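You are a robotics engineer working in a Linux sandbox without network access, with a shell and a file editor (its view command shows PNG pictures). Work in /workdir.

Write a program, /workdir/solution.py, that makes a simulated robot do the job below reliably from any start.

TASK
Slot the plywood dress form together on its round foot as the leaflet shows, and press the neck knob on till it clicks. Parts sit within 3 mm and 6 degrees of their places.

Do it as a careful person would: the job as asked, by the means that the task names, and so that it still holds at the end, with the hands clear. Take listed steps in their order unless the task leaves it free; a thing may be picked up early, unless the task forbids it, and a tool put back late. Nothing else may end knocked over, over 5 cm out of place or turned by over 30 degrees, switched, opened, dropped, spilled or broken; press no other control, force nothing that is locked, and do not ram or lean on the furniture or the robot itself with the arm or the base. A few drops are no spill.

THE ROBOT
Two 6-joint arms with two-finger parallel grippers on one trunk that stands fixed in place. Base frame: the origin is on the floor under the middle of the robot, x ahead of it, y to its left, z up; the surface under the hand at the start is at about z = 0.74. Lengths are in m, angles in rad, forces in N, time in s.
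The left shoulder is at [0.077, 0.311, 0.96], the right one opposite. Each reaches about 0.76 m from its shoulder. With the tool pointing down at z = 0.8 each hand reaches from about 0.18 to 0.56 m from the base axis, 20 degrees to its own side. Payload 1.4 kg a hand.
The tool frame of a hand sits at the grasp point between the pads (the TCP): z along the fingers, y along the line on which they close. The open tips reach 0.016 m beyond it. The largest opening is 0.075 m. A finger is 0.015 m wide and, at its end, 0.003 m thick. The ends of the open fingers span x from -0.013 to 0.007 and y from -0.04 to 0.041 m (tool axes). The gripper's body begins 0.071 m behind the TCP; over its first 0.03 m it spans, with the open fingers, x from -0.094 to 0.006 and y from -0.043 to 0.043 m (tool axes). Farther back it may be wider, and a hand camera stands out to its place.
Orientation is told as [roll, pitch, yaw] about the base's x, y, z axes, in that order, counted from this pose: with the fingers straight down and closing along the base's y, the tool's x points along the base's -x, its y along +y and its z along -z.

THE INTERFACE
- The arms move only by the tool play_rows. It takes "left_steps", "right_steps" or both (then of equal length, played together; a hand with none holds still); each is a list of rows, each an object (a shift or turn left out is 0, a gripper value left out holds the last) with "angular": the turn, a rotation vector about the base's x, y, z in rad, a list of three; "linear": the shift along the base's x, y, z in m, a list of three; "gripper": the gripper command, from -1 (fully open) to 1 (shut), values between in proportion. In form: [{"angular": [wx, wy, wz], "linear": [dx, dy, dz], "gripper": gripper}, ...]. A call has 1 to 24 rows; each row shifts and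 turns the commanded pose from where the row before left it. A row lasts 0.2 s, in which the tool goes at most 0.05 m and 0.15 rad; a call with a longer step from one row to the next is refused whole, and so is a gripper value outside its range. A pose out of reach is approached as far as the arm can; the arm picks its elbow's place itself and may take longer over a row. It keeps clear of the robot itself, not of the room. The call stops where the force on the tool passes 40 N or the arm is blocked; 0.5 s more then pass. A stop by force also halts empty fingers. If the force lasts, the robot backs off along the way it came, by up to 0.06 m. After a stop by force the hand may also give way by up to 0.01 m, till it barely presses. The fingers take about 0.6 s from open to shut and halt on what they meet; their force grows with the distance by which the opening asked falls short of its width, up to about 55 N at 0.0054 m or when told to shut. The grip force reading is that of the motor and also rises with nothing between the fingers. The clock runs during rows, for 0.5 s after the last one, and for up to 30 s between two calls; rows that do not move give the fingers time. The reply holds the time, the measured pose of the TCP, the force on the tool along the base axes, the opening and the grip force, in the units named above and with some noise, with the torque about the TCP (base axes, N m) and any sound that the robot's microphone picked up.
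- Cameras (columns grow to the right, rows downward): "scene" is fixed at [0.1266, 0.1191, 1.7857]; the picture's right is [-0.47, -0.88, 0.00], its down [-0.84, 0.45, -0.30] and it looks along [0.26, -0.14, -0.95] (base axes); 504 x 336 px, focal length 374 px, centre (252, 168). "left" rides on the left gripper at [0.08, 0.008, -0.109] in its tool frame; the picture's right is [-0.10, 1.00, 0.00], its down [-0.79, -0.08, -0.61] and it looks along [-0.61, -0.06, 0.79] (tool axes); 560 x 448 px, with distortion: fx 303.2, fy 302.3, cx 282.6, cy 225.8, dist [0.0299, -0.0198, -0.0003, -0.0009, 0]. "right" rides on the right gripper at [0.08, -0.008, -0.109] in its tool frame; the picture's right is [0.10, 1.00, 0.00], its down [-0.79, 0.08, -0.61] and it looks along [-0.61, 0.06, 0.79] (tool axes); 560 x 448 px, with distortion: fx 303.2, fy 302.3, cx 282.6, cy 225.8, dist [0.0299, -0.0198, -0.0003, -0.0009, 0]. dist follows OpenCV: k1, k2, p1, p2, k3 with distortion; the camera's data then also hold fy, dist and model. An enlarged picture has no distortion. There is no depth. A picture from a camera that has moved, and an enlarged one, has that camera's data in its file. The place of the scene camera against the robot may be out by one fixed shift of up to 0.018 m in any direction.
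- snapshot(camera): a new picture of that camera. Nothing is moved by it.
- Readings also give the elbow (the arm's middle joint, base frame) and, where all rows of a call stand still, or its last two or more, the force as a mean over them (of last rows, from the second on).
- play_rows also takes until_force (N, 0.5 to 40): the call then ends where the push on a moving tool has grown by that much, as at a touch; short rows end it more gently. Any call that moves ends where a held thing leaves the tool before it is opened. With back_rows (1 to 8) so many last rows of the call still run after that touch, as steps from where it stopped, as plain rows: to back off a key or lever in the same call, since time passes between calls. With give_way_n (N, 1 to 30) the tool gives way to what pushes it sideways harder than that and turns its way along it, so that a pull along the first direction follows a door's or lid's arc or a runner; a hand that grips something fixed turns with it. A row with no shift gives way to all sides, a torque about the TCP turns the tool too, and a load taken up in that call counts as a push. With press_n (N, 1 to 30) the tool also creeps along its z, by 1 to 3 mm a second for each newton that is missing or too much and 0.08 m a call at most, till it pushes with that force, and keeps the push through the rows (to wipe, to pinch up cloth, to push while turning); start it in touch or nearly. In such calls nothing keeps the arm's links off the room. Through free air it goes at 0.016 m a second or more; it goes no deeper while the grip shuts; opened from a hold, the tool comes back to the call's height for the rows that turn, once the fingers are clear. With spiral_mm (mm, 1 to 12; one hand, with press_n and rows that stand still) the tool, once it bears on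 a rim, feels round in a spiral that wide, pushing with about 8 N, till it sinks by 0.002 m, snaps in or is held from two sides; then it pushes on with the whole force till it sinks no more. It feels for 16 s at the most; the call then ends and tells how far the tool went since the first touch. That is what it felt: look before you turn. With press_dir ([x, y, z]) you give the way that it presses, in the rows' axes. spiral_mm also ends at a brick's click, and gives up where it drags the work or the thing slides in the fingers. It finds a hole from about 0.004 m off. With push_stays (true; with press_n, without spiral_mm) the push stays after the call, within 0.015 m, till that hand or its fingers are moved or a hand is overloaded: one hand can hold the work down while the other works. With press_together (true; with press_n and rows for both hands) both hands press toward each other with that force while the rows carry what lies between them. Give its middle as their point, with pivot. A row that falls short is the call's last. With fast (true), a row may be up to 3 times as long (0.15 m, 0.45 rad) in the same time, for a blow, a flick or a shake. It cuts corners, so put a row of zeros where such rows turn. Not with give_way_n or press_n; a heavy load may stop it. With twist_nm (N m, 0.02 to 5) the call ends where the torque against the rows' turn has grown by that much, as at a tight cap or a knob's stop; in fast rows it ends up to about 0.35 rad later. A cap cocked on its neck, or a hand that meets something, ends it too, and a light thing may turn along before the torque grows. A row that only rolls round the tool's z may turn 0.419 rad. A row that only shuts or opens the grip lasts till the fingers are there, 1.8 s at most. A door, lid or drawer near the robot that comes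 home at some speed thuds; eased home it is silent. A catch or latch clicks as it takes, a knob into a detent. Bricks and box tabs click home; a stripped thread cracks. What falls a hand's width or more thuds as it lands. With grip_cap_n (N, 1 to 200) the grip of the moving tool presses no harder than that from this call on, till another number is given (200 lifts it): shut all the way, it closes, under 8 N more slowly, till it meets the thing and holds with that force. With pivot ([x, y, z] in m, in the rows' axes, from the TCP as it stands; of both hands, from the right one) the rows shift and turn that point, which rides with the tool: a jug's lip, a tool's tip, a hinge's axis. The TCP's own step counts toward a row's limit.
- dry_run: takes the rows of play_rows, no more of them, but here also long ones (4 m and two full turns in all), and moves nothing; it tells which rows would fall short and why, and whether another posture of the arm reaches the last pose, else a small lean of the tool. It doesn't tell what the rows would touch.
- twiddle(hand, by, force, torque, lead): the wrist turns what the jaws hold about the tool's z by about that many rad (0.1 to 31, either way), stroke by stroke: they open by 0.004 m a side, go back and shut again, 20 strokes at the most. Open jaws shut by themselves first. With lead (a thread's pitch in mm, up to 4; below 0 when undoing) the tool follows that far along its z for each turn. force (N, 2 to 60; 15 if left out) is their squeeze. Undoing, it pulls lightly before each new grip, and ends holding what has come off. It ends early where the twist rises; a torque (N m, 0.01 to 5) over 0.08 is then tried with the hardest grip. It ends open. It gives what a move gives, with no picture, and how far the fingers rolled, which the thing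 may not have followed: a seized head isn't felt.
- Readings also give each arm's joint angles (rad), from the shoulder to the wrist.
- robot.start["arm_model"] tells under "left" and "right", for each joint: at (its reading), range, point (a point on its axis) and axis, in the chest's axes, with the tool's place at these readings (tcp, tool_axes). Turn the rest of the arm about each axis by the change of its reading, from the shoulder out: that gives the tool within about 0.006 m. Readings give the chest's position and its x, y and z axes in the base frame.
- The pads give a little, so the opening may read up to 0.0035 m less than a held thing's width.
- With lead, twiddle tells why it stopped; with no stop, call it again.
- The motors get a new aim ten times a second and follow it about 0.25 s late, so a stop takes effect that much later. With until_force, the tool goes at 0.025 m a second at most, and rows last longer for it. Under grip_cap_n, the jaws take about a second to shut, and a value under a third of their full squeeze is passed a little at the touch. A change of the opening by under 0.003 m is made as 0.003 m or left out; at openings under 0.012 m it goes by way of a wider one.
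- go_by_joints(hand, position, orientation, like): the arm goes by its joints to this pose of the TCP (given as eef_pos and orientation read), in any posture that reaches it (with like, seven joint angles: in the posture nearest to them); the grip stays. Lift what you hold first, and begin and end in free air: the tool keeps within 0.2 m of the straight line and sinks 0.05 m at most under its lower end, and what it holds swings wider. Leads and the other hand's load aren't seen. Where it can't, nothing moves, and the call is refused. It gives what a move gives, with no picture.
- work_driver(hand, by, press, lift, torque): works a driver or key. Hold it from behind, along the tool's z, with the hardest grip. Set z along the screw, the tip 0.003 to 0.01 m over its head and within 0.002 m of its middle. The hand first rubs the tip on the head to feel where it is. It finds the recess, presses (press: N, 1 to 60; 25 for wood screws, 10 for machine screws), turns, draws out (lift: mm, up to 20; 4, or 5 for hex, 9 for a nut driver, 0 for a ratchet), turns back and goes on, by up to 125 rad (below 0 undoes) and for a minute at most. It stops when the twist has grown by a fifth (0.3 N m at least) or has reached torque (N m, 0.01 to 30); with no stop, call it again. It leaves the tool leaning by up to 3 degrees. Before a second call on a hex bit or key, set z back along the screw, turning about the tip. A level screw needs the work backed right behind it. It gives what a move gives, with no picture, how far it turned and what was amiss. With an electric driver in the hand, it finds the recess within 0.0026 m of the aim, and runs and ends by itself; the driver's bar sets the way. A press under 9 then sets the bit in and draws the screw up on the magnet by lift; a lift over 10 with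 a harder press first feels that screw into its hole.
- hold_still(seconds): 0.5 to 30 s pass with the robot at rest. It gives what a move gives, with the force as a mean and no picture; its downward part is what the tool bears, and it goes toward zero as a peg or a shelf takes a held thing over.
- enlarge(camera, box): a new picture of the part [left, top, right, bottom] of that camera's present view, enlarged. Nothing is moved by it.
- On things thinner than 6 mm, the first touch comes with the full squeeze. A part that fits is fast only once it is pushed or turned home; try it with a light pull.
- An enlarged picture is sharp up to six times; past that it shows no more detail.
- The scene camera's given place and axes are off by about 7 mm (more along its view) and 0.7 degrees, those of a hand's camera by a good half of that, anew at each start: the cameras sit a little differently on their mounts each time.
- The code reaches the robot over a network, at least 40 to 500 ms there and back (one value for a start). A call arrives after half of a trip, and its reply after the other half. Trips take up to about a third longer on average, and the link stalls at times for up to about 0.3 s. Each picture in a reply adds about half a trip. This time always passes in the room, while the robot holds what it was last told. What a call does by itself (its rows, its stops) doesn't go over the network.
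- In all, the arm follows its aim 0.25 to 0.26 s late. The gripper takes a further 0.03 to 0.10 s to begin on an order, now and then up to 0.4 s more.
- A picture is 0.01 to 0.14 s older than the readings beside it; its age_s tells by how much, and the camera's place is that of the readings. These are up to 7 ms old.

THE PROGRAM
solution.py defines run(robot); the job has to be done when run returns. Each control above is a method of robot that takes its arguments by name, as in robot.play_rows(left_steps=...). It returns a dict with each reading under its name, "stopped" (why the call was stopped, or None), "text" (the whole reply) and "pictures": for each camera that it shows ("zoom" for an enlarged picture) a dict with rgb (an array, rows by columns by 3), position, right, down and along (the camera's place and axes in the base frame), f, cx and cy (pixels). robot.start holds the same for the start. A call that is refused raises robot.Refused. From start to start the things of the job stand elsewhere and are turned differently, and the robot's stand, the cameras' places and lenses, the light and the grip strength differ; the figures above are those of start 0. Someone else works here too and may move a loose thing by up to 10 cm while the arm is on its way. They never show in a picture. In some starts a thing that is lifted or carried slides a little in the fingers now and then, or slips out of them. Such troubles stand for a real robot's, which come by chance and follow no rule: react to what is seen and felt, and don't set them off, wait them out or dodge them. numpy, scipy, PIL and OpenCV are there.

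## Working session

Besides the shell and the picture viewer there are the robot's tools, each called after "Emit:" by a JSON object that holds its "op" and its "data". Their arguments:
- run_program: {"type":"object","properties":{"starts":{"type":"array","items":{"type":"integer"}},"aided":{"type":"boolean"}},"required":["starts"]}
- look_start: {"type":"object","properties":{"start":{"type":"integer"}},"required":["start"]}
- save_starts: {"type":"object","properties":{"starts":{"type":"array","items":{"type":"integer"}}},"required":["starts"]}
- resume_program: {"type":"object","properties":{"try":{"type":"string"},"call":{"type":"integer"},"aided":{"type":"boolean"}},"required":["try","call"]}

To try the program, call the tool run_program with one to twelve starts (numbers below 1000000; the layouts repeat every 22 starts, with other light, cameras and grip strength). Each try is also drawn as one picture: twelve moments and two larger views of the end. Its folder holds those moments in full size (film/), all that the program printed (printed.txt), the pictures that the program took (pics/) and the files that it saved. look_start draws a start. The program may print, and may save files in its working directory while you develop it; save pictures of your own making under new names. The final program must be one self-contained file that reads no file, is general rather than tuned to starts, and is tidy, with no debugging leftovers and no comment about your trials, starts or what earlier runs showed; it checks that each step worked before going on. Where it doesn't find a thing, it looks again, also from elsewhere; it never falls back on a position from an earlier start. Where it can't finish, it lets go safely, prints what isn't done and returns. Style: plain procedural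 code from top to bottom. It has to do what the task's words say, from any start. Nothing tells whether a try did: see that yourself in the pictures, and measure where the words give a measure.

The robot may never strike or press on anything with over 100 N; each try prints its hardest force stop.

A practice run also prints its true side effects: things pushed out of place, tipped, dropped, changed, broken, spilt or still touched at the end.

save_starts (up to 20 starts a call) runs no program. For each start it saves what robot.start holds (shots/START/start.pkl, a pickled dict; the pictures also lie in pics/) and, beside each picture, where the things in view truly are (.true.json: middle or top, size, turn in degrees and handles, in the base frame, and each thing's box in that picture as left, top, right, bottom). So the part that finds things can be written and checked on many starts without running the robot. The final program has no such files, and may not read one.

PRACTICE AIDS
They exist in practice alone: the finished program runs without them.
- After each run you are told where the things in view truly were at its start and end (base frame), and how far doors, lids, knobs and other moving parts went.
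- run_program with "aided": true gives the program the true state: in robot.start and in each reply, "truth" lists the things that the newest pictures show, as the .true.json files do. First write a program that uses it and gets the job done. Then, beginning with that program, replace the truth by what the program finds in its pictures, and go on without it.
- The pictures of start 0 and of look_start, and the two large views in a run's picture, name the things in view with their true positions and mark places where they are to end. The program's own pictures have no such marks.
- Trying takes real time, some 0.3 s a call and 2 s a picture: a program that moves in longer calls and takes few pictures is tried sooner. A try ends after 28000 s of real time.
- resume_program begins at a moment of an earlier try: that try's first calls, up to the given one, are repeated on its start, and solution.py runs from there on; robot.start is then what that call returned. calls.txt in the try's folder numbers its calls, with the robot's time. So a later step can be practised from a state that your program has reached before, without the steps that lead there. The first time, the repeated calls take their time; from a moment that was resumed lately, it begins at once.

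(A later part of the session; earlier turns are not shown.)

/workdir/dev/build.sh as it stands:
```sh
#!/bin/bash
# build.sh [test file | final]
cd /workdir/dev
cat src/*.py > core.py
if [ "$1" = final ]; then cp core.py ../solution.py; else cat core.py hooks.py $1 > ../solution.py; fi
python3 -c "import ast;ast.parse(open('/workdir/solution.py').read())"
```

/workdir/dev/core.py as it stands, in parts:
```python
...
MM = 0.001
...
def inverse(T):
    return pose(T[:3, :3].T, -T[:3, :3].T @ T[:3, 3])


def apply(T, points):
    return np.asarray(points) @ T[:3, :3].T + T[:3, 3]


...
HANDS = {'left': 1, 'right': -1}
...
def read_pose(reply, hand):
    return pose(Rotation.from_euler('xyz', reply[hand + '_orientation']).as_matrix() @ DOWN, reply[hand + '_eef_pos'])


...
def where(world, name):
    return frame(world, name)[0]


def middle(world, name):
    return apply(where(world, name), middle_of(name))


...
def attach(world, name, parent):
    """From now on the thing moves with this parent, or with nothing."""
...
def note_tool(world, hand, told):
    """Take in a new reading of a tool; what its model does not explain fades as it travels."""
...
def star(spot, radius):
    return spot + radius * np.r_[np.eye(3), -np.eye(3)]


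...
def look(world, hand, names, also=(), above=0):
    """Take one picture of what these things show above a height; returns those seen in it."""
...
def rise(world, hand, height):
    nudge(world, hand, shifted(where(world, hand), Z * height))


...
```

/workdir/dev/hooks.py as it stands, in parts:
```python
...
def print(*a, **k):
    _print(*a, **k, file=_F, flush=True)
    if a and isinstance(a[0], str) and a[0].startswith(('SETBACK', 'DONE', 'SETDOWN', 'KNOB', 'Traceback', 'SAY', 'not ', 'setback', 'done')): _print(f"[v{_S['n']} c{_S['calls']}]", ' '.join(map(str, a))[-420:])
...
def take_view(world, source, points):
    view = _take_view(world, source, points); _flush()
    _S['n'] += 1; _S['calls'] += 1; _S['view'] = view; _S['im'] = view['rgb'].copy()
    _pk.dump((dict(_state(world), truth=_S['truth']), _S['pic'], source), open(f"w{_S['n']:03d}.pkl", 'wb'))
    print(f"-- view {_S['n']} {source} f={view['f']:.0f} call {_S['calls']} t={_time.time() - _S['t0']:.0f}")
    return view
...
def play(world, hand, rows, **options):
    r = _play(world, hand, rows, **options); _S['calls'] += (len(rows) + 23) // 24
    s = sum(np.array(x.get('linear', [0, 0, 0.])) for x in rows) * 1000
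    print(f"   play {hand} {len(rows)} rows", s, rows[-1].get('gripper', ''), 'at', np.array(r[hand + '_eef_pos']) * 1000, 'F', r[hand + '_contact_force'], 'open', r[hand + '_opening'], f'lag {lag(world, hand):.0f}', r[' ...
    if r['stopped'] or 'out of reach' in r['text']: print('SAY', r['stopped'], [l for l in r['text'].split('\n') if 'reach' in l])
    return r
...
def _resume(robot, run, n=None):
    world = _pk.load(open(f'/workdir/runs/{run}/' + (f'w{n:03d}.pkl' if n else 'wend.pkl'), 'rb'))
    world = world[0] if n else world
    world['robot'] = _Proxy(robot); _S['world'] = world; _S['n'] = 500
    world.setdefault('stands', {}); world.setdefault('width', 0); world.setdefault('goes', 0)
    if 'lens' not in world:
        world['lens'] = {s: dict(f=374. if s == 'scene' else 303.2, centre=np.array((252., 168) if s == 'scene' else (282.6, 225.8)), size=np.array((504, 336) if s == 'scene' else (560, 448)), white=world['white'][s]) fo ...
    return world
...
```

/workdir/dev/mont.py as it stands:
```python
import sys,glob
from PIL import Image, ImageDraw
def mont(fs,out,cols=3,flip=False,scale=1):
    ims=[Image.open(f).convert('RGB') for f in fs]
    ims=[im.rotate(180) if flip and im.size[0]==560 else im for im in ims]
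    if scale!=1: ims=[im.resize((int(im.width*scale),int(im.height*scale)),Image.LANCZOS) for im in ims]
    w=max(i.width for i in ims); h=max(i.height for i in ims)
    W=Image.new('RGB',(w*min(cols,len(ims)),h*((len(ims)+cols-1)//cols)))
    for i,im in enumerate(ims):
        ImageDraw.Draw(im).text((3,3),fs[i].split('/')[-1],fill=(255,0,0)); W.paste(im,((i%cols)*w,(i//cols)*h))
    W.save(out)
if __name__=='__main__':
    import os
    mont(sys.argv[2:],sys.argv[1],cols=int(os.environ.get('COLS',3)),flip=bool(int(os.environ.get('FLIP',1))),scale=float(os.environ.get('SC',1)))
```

```bash
cd /workdir/runs; for d in 035_* 036_*; do echo "$d: $(grep -E '^(done|not done|not conf)' $d/log.txt | tr '\n' ';' | cut -c1-110) setbacks $(grep -c '^setback' $d/log.txt)"; done; cat /workdir/dev/lg.sh; cat /workdir/dev/src/c_arm.py
```

```text
035_start80014: done: the knob has clicked; setbacks 3
035_start80015: not done: not in its seat: short skirt, tall skirt, large hoop, middle hoop, small hoop, wide bodice, narrow b setbacks 16
035_start80016: done: the knob has clicked; setbacks 3
035_start80017: done: the knob has clicked; setbacks 2
035_start80018: done: the knob has clicked; setbacks 5
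035_start80019: not done: not in its seat: middle hoop, small hoop, wide bodice, narrow bodice, knob;not done: the knob has no setbacks 16
035_start80020: not done: not in its seat: narrow bodice, knob;not done: the knob has not clicked; setbacks 16
035_start80021: done: the knob has clicked; setbacks 4
035_start80022: done: the knob has clicked; setbacks 3
035_start80023: done: the knob has clicked; setbacks 3
035_start80024: done: the knob has clicked; setbacks 9
035_start80025: done: the knob has clicked; setbacks 4
036_start80015: done: the knob has clicked; setbacks 7
036_start80019: done: the knob has clicked; setbacks 2
036_start80020: not done: not in its seat: short skirt, tall skirt, large hoop, middle hoop, small hoop, wide bodice, narrow b setbacks 16
036_start80024: not done: not in its seat: short skirt, tall skirt, large hoop, middle hoop, small hoop, wide bodice, narrow b setbacks 16
036_start80026: not done: not in its seat: short skirt, tall skirt, large hoop, middle hoop, small hoop, wide bodice, narrow b setbacks 16
036_start80027: not done: not in its seat: short skirt, tall skirt, large hoop, middle hoop, small hoop, wide bodice, narrow b setbacks 16
036_start80028: done: the knob has clicked; setbacks 3
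036_start80029: done: the knob has clicked; setbacks 4
036_start80030: not done: not in its seat: short skirt, tall skirt, large hoop, middle hoop, small hoop, wide bodice, narrow b setbacks 16
036_start80031: not done: not in its seat: wide bodice;done: the knob has clicked; setbacks 3
036_start80032: not done: not in its seat: short skirt, tall skirt, large hoop, middle hoop, small hoop, wide bodice, narrow b setbacks 16
036_start80033: not done: not in its seat: knob;not done: the knob has not clicked; setbacks 16
#!/bin/bash
# lg.sh run from_view to_view [grep -v pattern]
awk -v a=$2 -v b=$3 '/^-- view/{n=$3} n>=a && n<=b' /workdir/runs/$1/log.txt | grep -v -E "${4:-^$}" | sed -E 's/ +/ /g; s/\[ /[/g' | cut -c1-${W:-170}
# ---------------------------------------------------------------- arms and grippers

HANDS = {'left': 1, 'right': -1}
DOWN = np.diag([-1.0, 1, -1])
FLANGE = np.array([[0, 0, 1.0], [0, 1, 0], [-1, 0, 0]])
LOWEST = np.array([-2.583, -1.536, 0.035, -1.536, 0.035, -2.059])
HIGHEST = np.array([3.019, 2.059, 3.054, 1.536, 3.107, 2.059])
STRAIGHT = np.array([0, 0, np.pi / 2, 0, np.pi / 2, 0])
MASSES = np.array([0, 0, 1.15, 0.75, 0.6, 0, 0.75])
YIELD = np.array([0, 0.0006, 0.0008, 0.006, 0.01, 0])
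STIFFNESS = np.array([80, 80, 80, 10, 10, 10])
WIDEST = 0.075
PAD = np.array([1.5, 0, 6.5]) * MM
# Cross-sections of a finger in the tool's frame: z, far x, near x, inner and outer y from the pad.
FINGER = np.array([(12.5, -4.8, 7.1, 0, 2.6), (-13.8, -28, 7.1, 1, 7.2), (-45, -61, 7.4, 2.5, 20),
                   (-58, -94, 7.5, 3, 25), (-70, -94, 7.5, 4, 25)])
PALM = np.array([(x, y, z) for x in (-94, 7) for y in (-45, 45) for z in (-70, -105)]) * MM
# The camera, its stalk, the housing and the wrist as balls: x, y, z, radius.
BALLS = np.array([(88, 0, -120, 30), (40, 0, -135, 22), (-44, 0, -115, 42), (-44, 0, -170, 85)]) * MM


def shoulder(hand):
    return np.array([0.06, 0.3 * HANDS[hand], 0.96])


def tool_axes(heading, pitch):
    """Fingers that lean forward from straight down by the pitch and close across the heading."""
    return turn(Z, heading) @ turn(Y, -pitch) @ DOWN


def arm_chain(hand, joints):
    """A point and the axis of each joint, and the tool's pose."""
    side = HANDS[hand]
    links = ((shoulder(hand), -side * Z), ((0.02, 0, 0), Y), ((0, 0, 0.264), Y), ((0.245, 0, 0.06), Y),
             ((0.074, 0, 0), side * Z), ((0, 0, 0), -side * X))
    R, point, points, axes = np.eye(3), np.zeros(3), [], []
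    for (offset, axis), angle in zip(links, joints - STRAIGHT):
        point = point + R @ offset
        points.append(point)
        axes.append(R @ axis)
        R = R @ spin(axis * angle)
    return np.array(points), np.array(axes), pose(R @ FLANGE, point + R @ [0.1663, 0, -0.044])


def arm_joints(hand, T):
    """The joint angles for a tool pose, and how far it lies inside the arm's reach."""
    side = HANDS[hand]
    wrist = apply(T, [-0.044, 0, -0.1663]) - shoulder(hand)
    swing = np.arctan2(wrist[1], wrist[0])
    R = spin(-swing * Z) @ T[:3, :3] @ FLANGE.T
    pitch, yaw = np.arctan2(-R[2, 0], R[0, 0]), np.arcsin(np.clip(R[1, 0], -1, 1))
    rest = (spin(pitch * Y) @ spin(yaw * Z)).T @ R
    out, up = np.hypot(*wrist[:2]) - 0.02 - 0.074 * np.cos(pitch), wrist[2] + 0.074 * np.sin(pitch)
    upper, fore = 0.264, np.hypot(0.245, 0.06)
    bend = np.arccos(np.clip((out ** 2 + up ** 2 - upper ** 2 - fore ** 2) / (2 * upper * fore), -1, 1))
    lift = np.arctan2(out, up) - np.arctan2(fore * np.sin(bend), upper + fore * np.cos(bend))
    elbow = bend + np.arctan2(0.06, 0.245)
    joints = STRAIGHT + [-side * swing, lift, elbow - np.pi / 2, pitch - lift - elbow + np.pi / 2, side * yaw,
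                         -side * np.arctan2(rest[2, 1], rest[1, 1])]
    return joints, upper + fore - np.hypot(out, up)


def gravity_torques(hand, joints):
    points, axes, T = arm_chain(hand, joints)
    arms = np.r_[points, [apply(T, [-0.03, 0, -0.1])]] - points[:, None]
    torques = arms[..., 0] * axes[:, None, 1] - arms[..., 1] * axes[:, None, 0]
    return 9.81 * np.triu(torques * MASSES, 1).sum(1)


def pressing(hand, joints):
    """The change of the joints' aims that makes the pads press straight down with one newton more."""
    points, axes, T = arm_chain(hand, joints)
    return (np.cross(Z, apply(T, PAD) - points) * axes).sum(1) * (1 / STIFFNESS + YIELD)


def finger_corners(sections, side, opening):
    return np.array([(x, side * (y + opening / 2 / MM), z) for z, far, near, inner, outer in sections
                     for x in (far, near) for y in (inner, outer)]) * MM


def finger_edges(opening):
    """Samples of the edges that outline the fingers in the hand's own camera."""
    lines = (((7.1, 0.3, 12.5), (7.1, 2.5, 12.5), 3), ((7.1, 2.5, 12.5), (7, 7.2, -13.8), 16),
             ((7, 7.2, -13.8), (7.5, 24.2, -55.7), 24), ((-4.8, -0.6, 11.7), (-50.8, 2.2, -39.2), 24))
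    rows = []
    for side in (1, -1):
        for a, b, count in lines:
            a, b = ((np.array(end) * MM + Y * opening / 2) * [1, side, 1] for end in (a, b))
            rows += [np.r_[a + (b - a) * t, unit(b - a)] for t in np.linspace(0, 1, count + 4)[2:-2]]
    return np.array(rows)


def gripper_hulls(opening):
    corners = [finger_corners(FINGER[k:end], side, opening) for side in (1, -1) for k, end in ((0, 2), (1, 3), (2, 5))]
    return [ConvexHull(points).equations for points in corners + [PALM]]


def gripper_balls(opening):
    """Balls that cover the hand: x, y, z, radius."""
    sections = np.array([np.interp(np.arange(-12.5, 70, 3.3), -FINGER[:, 0], column) for column in FINGER.T]).T
    spans = np.concatenate([finger_corners(sections, side, opening) for side in (1, -1)]).reshape(-1, 2, 2, 3)
    fingers = np.concatenate([np.linspace(far, near, min(int((near - far)[0, 0] / 0.0035) + 2, 9)).reshape(-1, 3)
                              for far, near in spans])
    palm = [(x, y, -78, 8) for x in np.linspace(-86, -1, 9) for y in np.linspace(-37, 37, 8)]
    return np.r_[np.c_[fingers, 0.15 * np.maximum(-0.04 - fingers[:, 0], 0)], np.array(palm) * MM, BALLS]
```

```bash
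cd /workdir/runs; ../dev/lg.sh 036_start80024 36 46 'saw|MISS' | head -60; sed -n 125,150p 036_start80024/calls.txt | cut -c1-150
```

```text
-- view 36 scene f=1427 call 116 t=316
 no short skirt [(0.37, 1.0, 0.26), (0.42, 0.85, 0.83)] 0.2s
 no short skirt [(0.56, 0.87, 0.38), (0.44, 1.0, 0.64), (0.15, 1.0, 0.31), (0.38, 1.0, 0.51), (0.2, 1.0, 0.75), (0.1, 1.0, 0.11), (0.0, 0.0, 0.0), (0.18, 1.0, 0.61), (0.2
 play left 15 rows [-171.91 8.27 0.78] at [287.3 304.8 916.2] F [1.9, -1.1, 1.3] open 0.075 lag 1 
-- view 37 left f=531 call 119 t=326
 FOUND short skirt [(0.88, 0.79, 1.0), (0.88, 0.79, 1.0), (0.28, 0.77, 1.0), (0.2, 0.69, 1.0), (0.37, 0.79, 1.0), (0.25, 0.7, 1.0), (0.21, 0.69, 1.0), (0.26, 0.77, 1.0)] 
 play left 17 rows [2.53 110.7 75.38] at [287.6 415.2 992.2] F [-0.1, -1.3, -0.9] open 0.075 lag 2 
PLAN short skirt left width 38 grip pitch 80 heading -10 tool tilt 20 part tilt 100
 play left 1 rows [0. 0. 0.] -0.6000000000000001 at [287.6 415.2 992.2] F [-0.4, -0.1, -1.4] open 0.0601 lag 2 
 play left 20 rows [92.53 -97.8 -194.47] at [381.2 317.7 797.9] F [-0.5, 0.4, 3.1] open 0.0601 lag 1 
-- view 38 left f=818 call 125 t=334
 play left 3 rows [-2.21 -0.83 -19.51] at [379.7 317.2 778.4] F [-0.6, 0.8, 0.1] open 0.0601 lag 1 
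-- view 39 left f=858 call 127 t=336
 play left 3 rows [-0.54 -0.69 -19.6 ] at [378.9 316.2 759.7] F [-1.3, 0.6, 3.2] open 0.0601 lag 1 
-- view 40 left f=887 call 129 t=339
 play left 1 rows [0. 0. 0.] 1.0 at [378.2 316.5 759.1] F [0.8, 0.6, 0.4] open 0.0374 lag 1 
 play left 6 rows [0.3 0.01 40.05] at [375.2 316.8 794.8] F [1.0, 0.5, -1.9] open 0.0374 lag 6 
-- view 41 left f=822 call 132 t=344
-- view 42 scene f=597 call 133 t=346
 play left 22 rows [-9.7 -257.84 -8.8 ] at [370.2 57.8 791.6] F [3.6, -3.0, -0.9] open 0.0374 lag 1 
 play left 5 rows [-4.42 0.76 -6.04] at [365.8 59.7 785.1] F [0.4, -0.8, -0.4] open 0.0374 lag 2 
 play left 8 rows [-0.25 -1.32 -30.57] at [365.8 58.1 757.5] F [-0.5, 0.5, 2.7] open 0.0374 lag 4 
SETDOWN short skirt [0.39 0.1 0.74] 1
 play left 1 rows [0. 0. 0.] -0.38666666666666694 at [367.4 56.5 757.7] F [-0.5, 0.8, 1.7] open 0.0523 lag 5 
 play left 9 rows [0.39 0.38 60.05] at [363.4 58.5 811. ] F [3.6, -1.8, -1.4] open 0.0523 lag 4 
-- view 43 left f=427 call 140 t=357
 FOUND short skirt [(0.97, 0.87, 0.76), (0.96, 0.88, 0.77), (0.13, 0.77, 0.69), (0.07, 0.77, 0.72), (0.05, 0.76, 0.74), (0.0, 0.0, 0.0), (0.17, 0.48, 0.68), (0.0, 0.0, 0.
 play left 37 rows [-73.77 356.39 180.33] at [290.5 413.9 994.2] F [1.7, 0.2, 1.0] open 0.0523 lag 1 
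PLAN short skirt left width 58 grip pitch 65 heading -119 tool tilt 25 part tilt 90
 play left 1 rows [0. 0. 0.] -1.0 at [290.5 414. 994.1] F [1.0, -0.2, 0.6] open 0.075 lag 1 
 play left 40 rows [81.81 -337.86 -198.47] at [372.5 74.7 795.4] F [-0.4, 1.1, 1.2] open 0.075 lag 2 
-- view 44 left f=636 call 148 t=372
 play left 3 rows [-0.98 1.99 -19.53] at [372.1 77.1 777.5] F [1.2, -0.5, 0.1] open 0.075 lag 2 
-- view 45 left f=597 call 150 t=376
 play left 4 rows [-0.25 -0.44 -21.45] at [370.5 77.6 758.8] F [-0.8, 1.0, 1.9] open 0.075 lag 5 
-- view 46 left f=531 call 152 t=378
 play left 5 rows [1.03 -1.27 -2.76] at [371.5 77.1 758.6] F [-2.3, 1.3, 3.0] open 0.075 lag 7 
 play left 6 rows [0.03 -0.78 -0.76] at [371.7 76.9 758.3] F [-1.1, 0.5, 3.7] open 0.075 lag 8 
 play left 1 rows [0. 0. 0.] 1.0 at [373.2 75.5 761.9] F [-0.9, 1.1, 3.4] open 0.0 lag 11 
 play left 1 rows [0. 0. 0.] -1.0 at [382.4 70.2 763.7] F [0.9, -1.9, 4.1] open 0.0745 lag 16 
setback: the fingers did not close on the short skirt as they should
 play left 2 rows [8.95 -5.36 12.66] at [381.2 70.4 764.6] F [-3.0, 2.9, 0.6] open 0.0748 lag 2 
 play left 1 rows [0. 0. 0.] -1.0 at [381.5 70.6 764.7] F [-1.1, 0.8, 0.3] open 0.0748 lag 0 
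 play left 6 rows [0.33 0.34 40.01] at [380.2 72.8 800.8] F [1.2, -0.6, -1.7] open 0.0748 lag 5 
 play right 1 rows [-1.08 0.17 -0.4 ] at [280. -419.5 982.8] F [0.2, -0.1, 0.2] open 0.075 lag 0 
 play left 26 rows [-12.16 54.38 132.94] at [369.9 125.2 937. ] F [2.0, -1.0, 1.2] open 0.0748 lag 1 
125 233.3 s enlarge
126 234.9 s play_rows
127 235.0 s enlarge
128 236.4 s play_rows
129 236.5 s enlarge
130 238.3 s play_rows
131 240.1 s play_rows
132 240.2 s enlarge
133 240.6 s enlarge
134 242.7 s dry_run
135 247.7 s play_rows
136 249.2 s play_rows
137 251.4 s play_rows
138 252.4 s play_rows
139 254.8 s play_rows
140 254.9 s enlarge
141 255.9 s dry_run
142 261.3 s play_rows
143 264.5 s play_rows
144 265.9 s play_rows
145 266.1 s dry_run
146 271.5 s play_rows
147 275.2 s play_rows
148 275.3 s enlarge
149 276.9 s play_rows
150 277.0 s enlarge
```

```bash
cd /workdir/dev; cat > t13.py <<'EOF'

def _test(robot):
    world = _resume(robot, '036_start80024', 46); hand = 'left'; name = 'short skirt'
    for h in HANDS: note_tool(world, h, read_pose(robot.start, h))
    look(world, hand, [name])
    G = inverse(where(world, name)) @ where(world, hand)
    print('SAY tool in part', G[:3, 3] * 1000, G[:3, 2], 'tips', apply(G, np.array([[7.1, 0, 12.5], [-4.8, 0, 12.5]]) * MM) * 1000)
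    for cap in (4, 8, 16, 30, 200):
        r = robot.play_rows(left_steps=[{'gripper': 1}] + [{}] * 4, grip_cap_n=cap)
        world['reply'] = {**world['reply'], **r}; note_tool(world, hand, read_pose(r, hand))
        print('SAY cap', cap, r['left_opening'], r['left_finger_force'], r['left_eef_pos'])
        take_view(world, hand, star(middle(world, name), 0.07))
        if cap == 4:
            attach(world, name, hand); rise(world, hand, 0.02); print('SAY lifted', world['reply']['left_opening'])
            take_view(world, hand, star(middle(world, name), 0.07))
EOF
./build.sh t13.py; FLIP=0 COLS=2 SC=1 python3 mont.py /tmp/m.png ../runs/036_start80024/v045.jpg ../runs/036_start80024/v046.jpg
```

```text
(no output)
```

View /tmp/m.png

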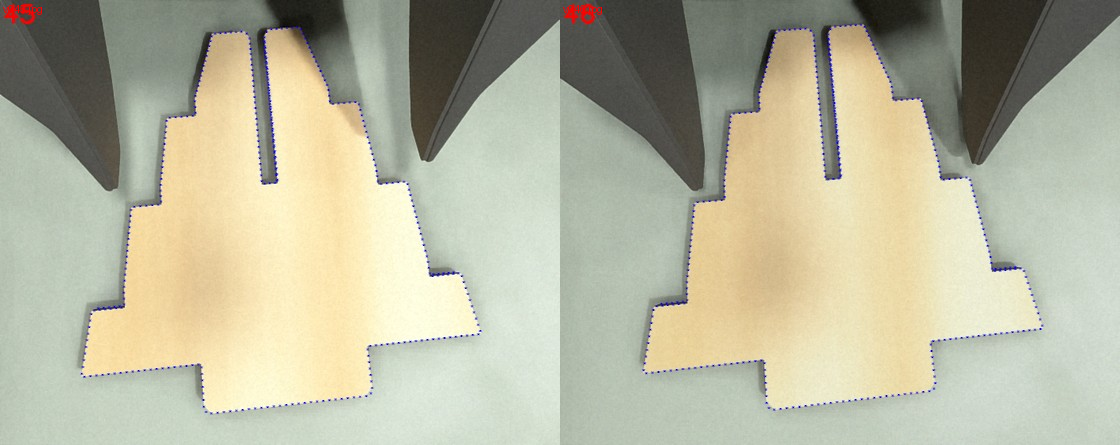

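Emit:
{"op": "resume_program", "data": {"try": "036_start80024", "call": 152}}

```text
start 80024: the program ran to its end; ended at 285 s after 5 calls; force stops 0; side effects: none; picture: runs/037_start80024/film.png
truly, at the start (base frame, m): weighted round foot middle [0.531, 0.041, 0.751], turned -117.0 degrees; short skirt panel middle [0.469, 0.301, 0.799], turned -100.0 degrees; tall skirt panel middle [0.622, 0.273, 0.811], turned -100.0 degrees; wide bodice panel middle [0.557, 0.336, 0.792], turned -100.0 degrees; narrow bodice panel middle [0.539, 0.236, 0.78], turned -100.0 degrees; large hoop middle [0.605, -0.212, 0.758], turned -89.0 degrees; middle hoop middle [0.466, -0.266, 0.758], turned -89.0 degrees; small hoop middle [0.494, -0.139, 0.758], turned -89.0 degrees; neck knob middle [0.362, -0.289, 0.753], turned -15.0 degrees; dress panel board middle [0.528, 0.29, 0.75], turned -100.0 degrees; cardboard base middle [0.622, -0.46, 0.745], turned 95.0 degrees
truly, at the end (base frame, m): weighted round foot middle [0.531, 0.041, 0.751], turned -117.0 degrees; short skirt panel middle [0.386, 0.098, 0.742], turned -30.0 degrees; tall skirt panel middle [0.622, 0.273, 0.811], turned -100.0 degrees; wide bodice panel middle [0.557, 0.336, 0.792], turned -100.0 degrees; narrow bodice panel middle [0.539, 0.236, 0.78], turned -100.0 degrees; large hoop middle [0.605, -0.212, 0.758], turned -89.0 degrees; middle hoop middle [0.466, -0.266, 0.758], turned -89.0 degrees; small hoop middle [0.494, -0.139, 0.758], turned -89.0 degrees; dress panel board middle [0.528, 0.29, 0.75], turned -100.0 degrees; dress hoop board middle [0.535, -0.203, 0.748], turned -89.0 degrees; cardboard base middle [0.622, -0.46, 0.745], turned 95.0 degrees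; dress form leaflet middle [0.809, 0.071, 0.873], turned -92.0 degrees
[v501 c1] SAY tool in part [-1.62 14.   68.81] [-0.01 -0.9  -0.43] tips [[-1.66  5.78 57.02]
 [-1.71  0.65 67.76]]
[v501 c1] SAY cap 4 0.0573 2.8 [0.3724, 0.0758, 0.7596]
[v502 c3] SAY stopped in row 3 (left hand): the held thing left the tool; the commanded pose is now the measured one []
[v502 c4] ^^^^^^^^^^^^^^^^^^^^^^^^^^^^^^^^^^^^^^^^^^^^^^^^^^
  File "solution.py", line 893, in nudge
    move(world, hand, rows_between(world['told'][hand], aim_for(world, hand, T), step), leeway)
    ~~~~^^^^^^^^^^^^^^^^^^^^^^^^^^^^^^^^^^^^^^^^^^^^^^^^^^^^^^^^^^^^^^^^^^^^^^^^^^^^^^^^^^^^^^^
  File "solution.py", line 883, in move
    raise Setback(f'the {hand} hand was held up')
<run_path>.Setback: the left hand was held up

views 502 calls 4 real 113 sim 284.9
```

```bash
cd /workdir/dev; cat > t13.py <<'EOF'

def _test(robot):
    world = _resume(robot, '036_start80024', 46); hand = 'left'; name = 'short skirt'
    for h in HANDS: note_tool(world, h, read_pose(robot.start, h))
    for cap in (4, 8, 12, 16, 22, 30, 200):
        r = robot.play_rows(left_steps=[{'gripper': 1}] + [{}] * 4, grip_cap_n=cap)
        world['reply'] = {**world['reply'], **r}; note_tool(world, hand, read_pose(r, hand))
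        print('SAY cap', cap, r['left_opening'], r['left_finger_force'], r['left_eef_pos'])
        take_view(world, hand, star(middle(world, name), 0.07))
    r = play(world, hand, [{'linear': [0, 0, 0.005]}] * 8); print('SAY lifted', r['left_opening'])
    take_view(world, hand, star(middle(world, name), 0.09))
EOF
./build.sh t13.py
```

```text
(no output)
```

Emit:
{"op": "resume_program", "data": {"try": "036_start80024", "call": 152}}

```text
start 80024: the program ran to its end; ended at 295 s after 16 calls; force stops 0; side effects: df skirt a is still touched; picture: runs/038_start80024/film.png
truly, at the start (base frame, m): weighted round foot middle [0.531, 0.041, 0.751], turned -117.0 degrees; short skirt panel middle [0.469, 0.301, 0.799], turned -100.0 degrees; tall skirt panel middle [0.622, 0.273, 0.811], turned -100.0 degrees; wide bodice panel middle [0.557, 0.336, 0.792], turned -100.0 degrees; narrow bodice panel middle [0.539, 0.236, 0.78], turned -100.0 degrees; large hoop middle [0.605, -0.212, 0.758], turned -89.0 degrees; middle hoop middle [0.466, -0.266, 0.758], turned -89.0 degrees; small hoop middle [0.494, -0.139, 0.758], turned -89.0 degrees; neck knob middle [0.362, -0.289, 0.753], turned -15.0 degrees; dress panel board middle [0.528, 0.29, 0.75], turned -100.0 degrees; cardboard base middle [0.622, -0.46, 0.745], turned 95.0 degrees
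truly, at the end (base frame, m): weighted round foot middle [0.531, 0.041, 0.751], turned -117.0 degrees; short skirt panel middle [0.391, 0.105, 0.778], turned -31.0 degrees; tall skirt panel middle [0.622, 0.273, 0.811], turned -100.0 degrees; wide bodice panel middle [0.557, 0.336, 0.792], turned -100.0 degrees; narrow bodice panel middle [0.539, 0.236, 0.78], turned -100.0 degrees; large hoop middle [0.605, -0.212, 0.758], turned -89.0 degrees; middle hoop middle [0.466, -0.266, 0.758], turned -89.0 degrees; small hoop middle [0.494, -0.139, 0.758], turned -89.0 degrees; neck knob middle [0.347, 0.017, 0.753], turned -131.0 degrees; dress panel board middle [0.528, 0.29, 0.75], turned -100.0 degrees; dress hoop board middle [0.535, -0.203, 0.748], turned -89.0 degrees; cardboard base middle [0.622, -0.46, 0.745], turned 95.0 degrees; dress form leaflet middle [0.809, 0.071, 0.873], turned -92.0 degrees
[v500 c0] SAY cap 4 0.0575 4.7 [0.3728, 0.0769, 0.7593]
[v501 c1] SAY cap 8 0.0546 6.1 [0.3736, 0.0764, 0.7606]
[v502 c2] SAY cap 12 0.0376 13.8 [0.3732, 0.0765, 0.7617]
[v503 c3] SAY cap 16 0.0376 13.7 [0.3732, 0.0766, 0.7614]
[v504 c4] SAY cap 22 0.0376 20.5 [0.3733, 0.0765, 0.7612]
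[v505 c5] SAY cap 30 0.0374 31.0 [0.3731, 0.0763, 0.7612]
[v506 c6] SAY cap 200 0.0372 51.3 [0.373, 0.0761, 0.7612]
[v507 c8] SAY lifted 0.0372
views 508 calls 9 real 16 sim 295.3
```

```bash
cd /workdir/runs; ls 034_start70004 | grep -v -E '^(v|w)[0-9]+' ; tail -5 034_start70004/printed.txt | cut -c1-600; cat ../dev/src/d_world.py | sed -n 1,168p
```

```text
calls.txt
film
film.png
log.txt
pics
printed.txt
solution.py
wend.pkl
[v27 c90] SAY turned 20
[v112 c309] SAY stopped in row 21 (left hand): the held thing left the tool; the commanded pose is now the measured one []
[v112 c309] setback: the wide bodice slipped out of the fingers
[v175 c506] done: the knob has clicked
views 175 calls 509 real 963 sim 834.6
# ---------------------------------------------------------------- the filter

ARM_SPREADS = {'base': (0.5, 0.8, 0.5, 6, 6, 6), 'camera': (0.4, 0.4, 0.4, 5, 5, 5)}
JOINT_SPREAD = np.radians([0.9, 0.6, 0.6, 2.2, 2.2, 2.2])
WOBBLE = (0.2, 0.2, 0.2, 0.8, 0.8, 0.8)
ARM_ERRORS = [f'{hand} {part}' for hand in HANDS for part in ('base', 'joints', 'sag', 'camera')]
NAMES = ['scene', *SHAPES, *HANDS, *ARM_ERRORS]
SLOTS = {name: slice(6 * k, 6 * k + 6) for k, name in enumerate(NAMES)}
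SIZE = 6 * len(NAMES)


def picture_pose(picture):
    axes = np.array([picture[key] for key in ('right', 'down', 'along')]).T
    return pose(Rotation.from_matrix(axes).as_matrix(), picture['position'])


def read_pose(reply, hand):
    return pose(Rotation.from_euler('xyz', reply[hand + '_orientation']).as_matrix() @ DOWN, reply[hand + '_eef_pos'])


def new_world(robot):
    """All that is known: the filter's state and covariance, and what each thing rests on or in."""
    world = dict(robot=robot, x=np.zeros(SIZE), P=np.zeros((SIZE, SIZE)), local={}, parent={}, reply=robot.start,
                 told={}, aim={}, mount={}, lens={}, racked=set(), last_seen={}, seated=[], turned=0, clicked=False,
                 setbacks=[], width=0, goes=0, stands={})
    put(world, 'scene', picture_pose(robot.start['pictures']['scene']), None, variances((0.7, 0.7, 0.7, 12, 12, 12)))
    for hand in HANDS:
        world['told'][hand] = world['aim'][hand] = read_pose(robot.start, hand)
        world['mount'][hand] = inverse(world['told'][hand]) @ picture_pose(robot.start['pictures'][hand])
        put(world, hand + ' base', pose(place=shoulder(hand)), None, variances(ARM_SPREADS['base']))
        put(world, hand + ' joints', None, None, np.diag(JOINT_SPREAD ** 2))
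        put(world, hand + ' sag', None, None, np.diag((0.8 * YIELD) ** 2))
        put(world, hand, np.eye(4), None, variances(WOBBLE))
        put(world, hand + ' camera', world['mount'][hand], hand, variances(ARM_SPREADS['camera']))
    return world


def put(world, name, local, parent, covariance):
    slot = SLOTS[name]
    world['local'][name], world['parent'][name] = local, parent
    world['x'][slot] = world['P'][slot] = world['P'][:, slot] = 0
    world['P'][slot, slot] = covariance


def things(world):
    return [name for name in SHAPES if name in world['local']]


def held_by(world, hand):
    return next((name for name in things(world) if world['parent'][name] == hand), None)


def joint_errors(world, hand, torques):
    return world['x'][SLOTS[hand + ' joints']] + (YIELD + world['x'][SLOTS[hand + ' sag']]) * torques


def base_error(world, hand):
    return where(world, hand + ' base') @ pose(place=-shoulder(hand))


def true_tool(world, hand, joints):
    """Where the tool truly is at these joint readings."""
    bent = joints + joint_errors(world, hand, gravity_torques(hand, joints))
    return base_error(world, hand) @ arm_chain(hand, bent)[2] @ from_twist(world['x'][SLOTS[hand]])


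def frame(world, name):
    """The pose of a body in the base frame, and how its twist there depends on the state."""
    T, J = np.eye(4), np.zeros((6, SIZE))
    if name in HANDS:
        joints = arm_joints(name, world['told'][name])[0]
        torques = gravity_torques(name, joints)
        points, axes, T = arm_chain(name, joints + joint_errors(world, name, torques))
        T, J = base_error(world, name) @ T, frame(world, name + ' base')[1]
        screws = adjoint(base_error(world, name)) @ np.c_[axes, np.cross(points, axes)].T
        J[:, SLOTS[name + ' joints']], J[:, SLOTS[name + ' sag']] = screws, screws * torques
    elif world['parent'][name]:
        T, J = frame(world, world['parent'][name])
    T = T @ world['local'][name] @ from_twist(world['x'][SLOTS[name]])
    J[:, SLOTS[name]] += adjoint(T)
    return T, J


def where(world, name):
    return frame(world, name)[0]


def middle(world, name):
    return apply(where(world, name), middle_of(name))


def relative(world, base, name):
    """The pose of a body seen from another, and how its own twist depends on the state."""
    (A, Ja), (B, Jb) = frame(world, base), frame(world, name)
    return inverse(A) @ B, adjoint(inverse(B)) @ (Jb - Ja)


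def attach(world, name, parent):
    """From now on the thing moves with this parent, or with nothing."""
    T, J = frame(world, name)
    T, D = relative(world, parent, name) if parent else (T, adjoint(inverse(T)) @ J)
    F = np.eye(SIZE)
    F[SLOTS[name]] = D
    world['local'][name], world['parent'][name], world['P'] = T, parent, F @ world['P'] @ F.T
    world['x'][SLOTS[name]] = 0


def about(T, centre, spread):
    """The covariance of a body's own twist when it stirs about a point, in the base frame's axes."""
    A = adjoint(inverse(T) @ pose(place=centre))
    return A @ variances(spread) @ A.T


def loosen(world, name, spread):
    T = where(world, name)
    world['P'][SLOTS[name], SLOTS[name]] += about(T, T[:3, 3], spread)


def unrest(world, name):
    """How a thing may have stirred unseen, for one unit of doubt."""
    Q, parent, T = np.zeros((SIZE, SIZE)), world['parent'][name], where(world, name)
    if parent in HANDS:
        own = about(T, where(world, parent)[:3, 3], (1, 1, 1, 0.7, 0.7, 0.7))
    elif parent:
        Q, own = unrest(world, parent), about(T, T[:3, 3], (0.5, 0.5, 0.5, 0.3, 0.3, 0.8))
    else:
        lean = 0.05 if name == 'foot' else 0.7
        own = about(T, T[:3, 3], (lean, lean, 1.2, 1, 1, lean / 2))
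    Q[SLOTS[name], SLOTS[name]] += own + variances((0, 0, 2.5 * (name in HOOPS), 0, 0, 0))
    return Q


def absorb(world, camera, name, seen, noise):
    """Take in a measured pose of a body in a camera's frame."""
    start, P = world['x'], world['P']
    for _ in range(3):
        T, D = relative(world, camera, name)
        S = D @ P @ D.T + noise
        gain = np.linalg.solve(S, D @ P).T
        world['x'] = start + gain @ (to_twist(inverse(T) @ seen) + D @ (world['x'] - start))
    P = P - gain @ S @ gain.T
    world['P'] = (P + P.T) / 2
    for thing in things(world):
        world['local'][thing] = world['local'][thing] @ from_twist(world['x'][SLOTS[thing]])
        world['x'][SLOTS[thing]] = 0


def note_tool(world, hand, told):
    """Take in a new reading of a tool; what its model does not explain fades as it travels."""
    distance, angle = apart(world['told'][hand], told)
    keep, slot = np.exp(-(distance + 3 * angle + 1 + 4 * (distance > 0.3)) / 150), SLOTS[hand]
    world['told'][hand] = told
    world['x'][slot] *= keep
    world['P'][slot] *= keep
    world['P'][:, slot] *= keep
    world['P'][slot, slot] += (1 - keep ** 2) * variances(WOBBLE)
    slot = SLOTS[hand + ' joints']
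    world['P'][slot, slot] += (1 - keep ** 2) * np.diag((0.015 * JOINT_SPREAD) ** 2)


def joints_for(world, hand, T):
    """The joint readings at which the tool truly has this pose, and the margin left to the arm's limits."""
    T = inverse(base_error(world, hand)) @ T @ inverse(from_twist(world['x'][SLOTS[hand]]))
    joints, slack = arm_joints(hand, T)
    joints = joints - joint_errors(world, hand, gravity_torques(hand, joints))
    return joints, min(slack, 0.1 * np.minimum(joints - LOWEST, HIGHEST - joints).min())
```

```bash
cd /workdir/runs; ../dev/lg.sh 036_start80031 130 400 'play|-- view' | grep -E 'wide|LOWER|PLAN|setback|SAY' | tail -60 | cut -c1-140
```

```text
LOWER wide bodice True h 0.6 aside 0.33 angle 0.27 lag 0.3
PLAN narrow bodice left width 16 grip pitch 60 heading -1 tool tilt 60 part tilt 0
SAY DROP narrow bodice [555.93 219.44 1020.07]
setback: the narrow bodice slipped out of the fingers
 saw wide bodice n1 sup 0.86 col 0.99 share 0.88 off [0.41 -0.39 -0.36] [-0.72 -0.7 -1.04]
 saw wide bodice n1 sup 0.94 col 1.00 share 0.88 off [0.41 -0.04 0. ] [0.65 -0.86 -0.36]
 saw wide bodice n1 sup 0.95 col 1.00 share 0.67 off [0.22 0.01 -0.43] [-1.1 1.07 -0.46]
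 saw wide bodice n1 sup 0.93 col 1.00 share 0.80 off [0.27 0.01 -0.74] [-0.05 0.64 -0.39]
 saw wide bodice n1 sup 0.92 col 1.00 share 0.85 off [-0.18 -0.02 -0.53] [0.15 -0.03 0.12]
 saw wide bodice n1 sup 0.89 col 1.00 share 0.75 off [0.93 0.04 -1.12] [0.45 -0.01 0.63]
SAY turned 20
PLAN narrow bodice left width 16 grip pitch 90 heading -3 tool tilt 12 part tilt 102
 MISS wide bodice n2 sup 0.50 col 0.90 share 0.94 off [0.96 -0.25 -0.66] [0.62 1.22 0.54]
PLAN narrow bodice left width 16 grip pitch 60 heading 64 tool tilt 30 part tilt 90
 saw wide bodice n1 sup 0.95 col 1.00 share 0.79 off [-0.07 -0.28 2.21] [-0.66 -0.01 -0.89]
 saw wide bodice n3 sup 0.68 col 1.00 share 0.18 off [-0.04 0.01 1.19] [0.27 -1.24 -0.24]
LOWER narrow bodice True h 81.5 aside 0.96 angle 1.38 lag 2.8
 saw wide bodice n1 sup 0.93 col 0.99 share 0.75 off [-0.09 -0.04 0.48] [1.41 0.23 0.18]
 saw wide bodice n1 sup 0.86 col 1.00 share 0.34 off [0.06 0.14 0.86] [0.31 -0.22 -0.94]
LOWER narrow bodice True h 67.2 aside 0.92 angle 0.36 lag 3.6
 saw wide bodice n1 sup 0.93 col 1.00 share 0.74 off [-0.1 -0.12 0.12] [0.19 -0.04 0.06]
 saw wide bodice n1 sup 0.84 col 1.00 share 0.35 off [0.05 0.17 0.41] [0.3 -0.31 -1.12]
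LOWER narrow bodice True h 66.7 aside 0.78 angle 0.29 lag 3.1
 saw wide bodice n1 sup 0.94 col 1.00 share 0.70 off [0.04 -0.14 -0.08] [0.15 0.07 0.01]
 saw wide bodice n1 sup 0.94 col 1.00 share 0.43 off [-0.12 -0.05 0.59] [-0.24 0.42 -0.53]
LOWER narrow bodice True h 49.3 aside 0.84 angle 0.59 lag 2.7
 saw wide bodice n1 sup 0.94 col 1.00 share 0.68 off [0.03 0.03 0.15] [0.62 0.19 -0.15]
 saw wide bodice n1 sup 0.97 col 1.00 share 0.43 off [-0.02 -0.13 0.09] [-0.36 0.07 -0.32]
LOWER narrow bodice True h 43.0 aside 0.41 angle 0.29 lag 2.0
 saw wide bodice n1 sup 0.94 col 1.00 share 0.61 off [0.09 -0.45 0.23] [0.22 -0.07 0.04]
 saw wide bodice n1 sup 0.97 col 1.00 share 0.54 off [-0.07 -0.03 0.35] [-0.19 -0.86 -0.54]
LOWER narrow bodice True h 29.3 aside 1.46 angle 0.46 lag 3.0
 saw wide bodice n1 sup 0.95 col 1.00 share 0.61 off [-0.09 -0. 0.23] [0.1 0.14 0.01]
 saw wide bodice n1 sup 0.95 col 1.00 share 0.48 off [-0.18 -0.13 0.11] [-0.35 0.28 -0.06]
LOWER narrow bodice True h 27.9 aside 0.58 angle 0.19 lag 3.0
 saw wide bodice n1 sup 0.95 col 1.00 share 0.57 off [0.44 -0.05 -0.18] [0.14 -0.21 -0.06]
 saw wide bodice n1 sup 0.98 col 1.00 share 0.47 off [0.44 -0.08 -0.22] [-0.24 0.74 -0.06]
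LOWER narrow bodice True h 0.1 aside 0.22 angle 0.64 lag 3.5
 saw wide bodice n1 sup 0.92 col 1.00 share 0.65 off [0.17 0.08 -0.01] [0.19 -0.01 -0.13]
 saw wide bodice n1 sup 1.00 col 1.00 share 0.33 off [-0. 0.04 0.03] [0.13 0.15 0.13]
LOWER narrow bodice True h -0.1 aside 0.20 angle 0.50 lag 5.6
PLAN knob left width 26 grip pitch 40 heading 15 tool tilt 40 part tilt 0
 saw wide bodice n1 sup 0.96 col 1.00 share 0.42 off [-0.05 0.01 0.07] [0.79 -0.3 -0.04]
 saw wide bodice n1 sup 0.92 col 0.86 share 0.47 off [-0.07 0.15 -0.02] [0.21 -0.19 -0.15]
LOWER knob True h 25.0 aside 2.33 angle 0.45 lag 3.9
 saw wide bodice n1 sup 0.96 col 0.99 share 0.38 off [0. -0.1 0. ] [-0.07 -0.29 -0.04]
 saw wide bodice n1 sup 0.96 col 0.88 share 0.45 off [-0.17 0.16 0.05] [0.24 -0. 0.34]
LOWER knob True h 17.2 aside 0.23 angle 0.13 lag 2.3
 saw wide bodice n1 sup 0.99 col 1.00 share 0.33 off [-0.03 -0.02 -0.18] [0.03 -0.07 -0.08]
 saw wide bodice n1 sup 0.98 col 0.87 share 0.38 off [0.01 0.03 -0.12] [0.13 -0.12 -0.06]
LOWER knob True h 1.5 aside 0.53 angle 0.22 lag 2.1
 saw wide bodice n1 sup 0.99 col 0.99 share 0.35 off [0.13 -0.16 0.12] [0.31 0.18 0.04]
 saw wide bodice n1 sup 0.97 col 0.89 share 0.34 off [-0.07 0.18 0.05] [0.08 0.07 0.16]
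LOWER knob True h 1.4 aside 0.41 angle 0.38 lag 1.8
 saw wide bodice n1 sup 0.97 col 0.96 share 0.13 off [0.03 -0.01 -0.08] [0.06 0. 0.02]
 saw wide bodice n1 sup 0.85 col 0.90 share 0.51 off [-0.03 -0.06 -0.17] [-0.07 -0.4 -0.05]
 saw wide bodice n2 sup 0.83 col 0.98 share 0.51 off [0.11 0.04 -0.87] [0.52 -0.81 -0.35]
 saw wide bodice n1 sup 0.96 col 0.93 share 0.43 off [0.34 0.12 0.01] [0.05 -0.99 -0.06]
 saw wide bodice n1 sup 0.97 col 0.96 share 0.51 off [0.26 -0.01 -1.01] [-0.05 -0.62 -0.1 ]
not done: not in its seat: wide bodice
```

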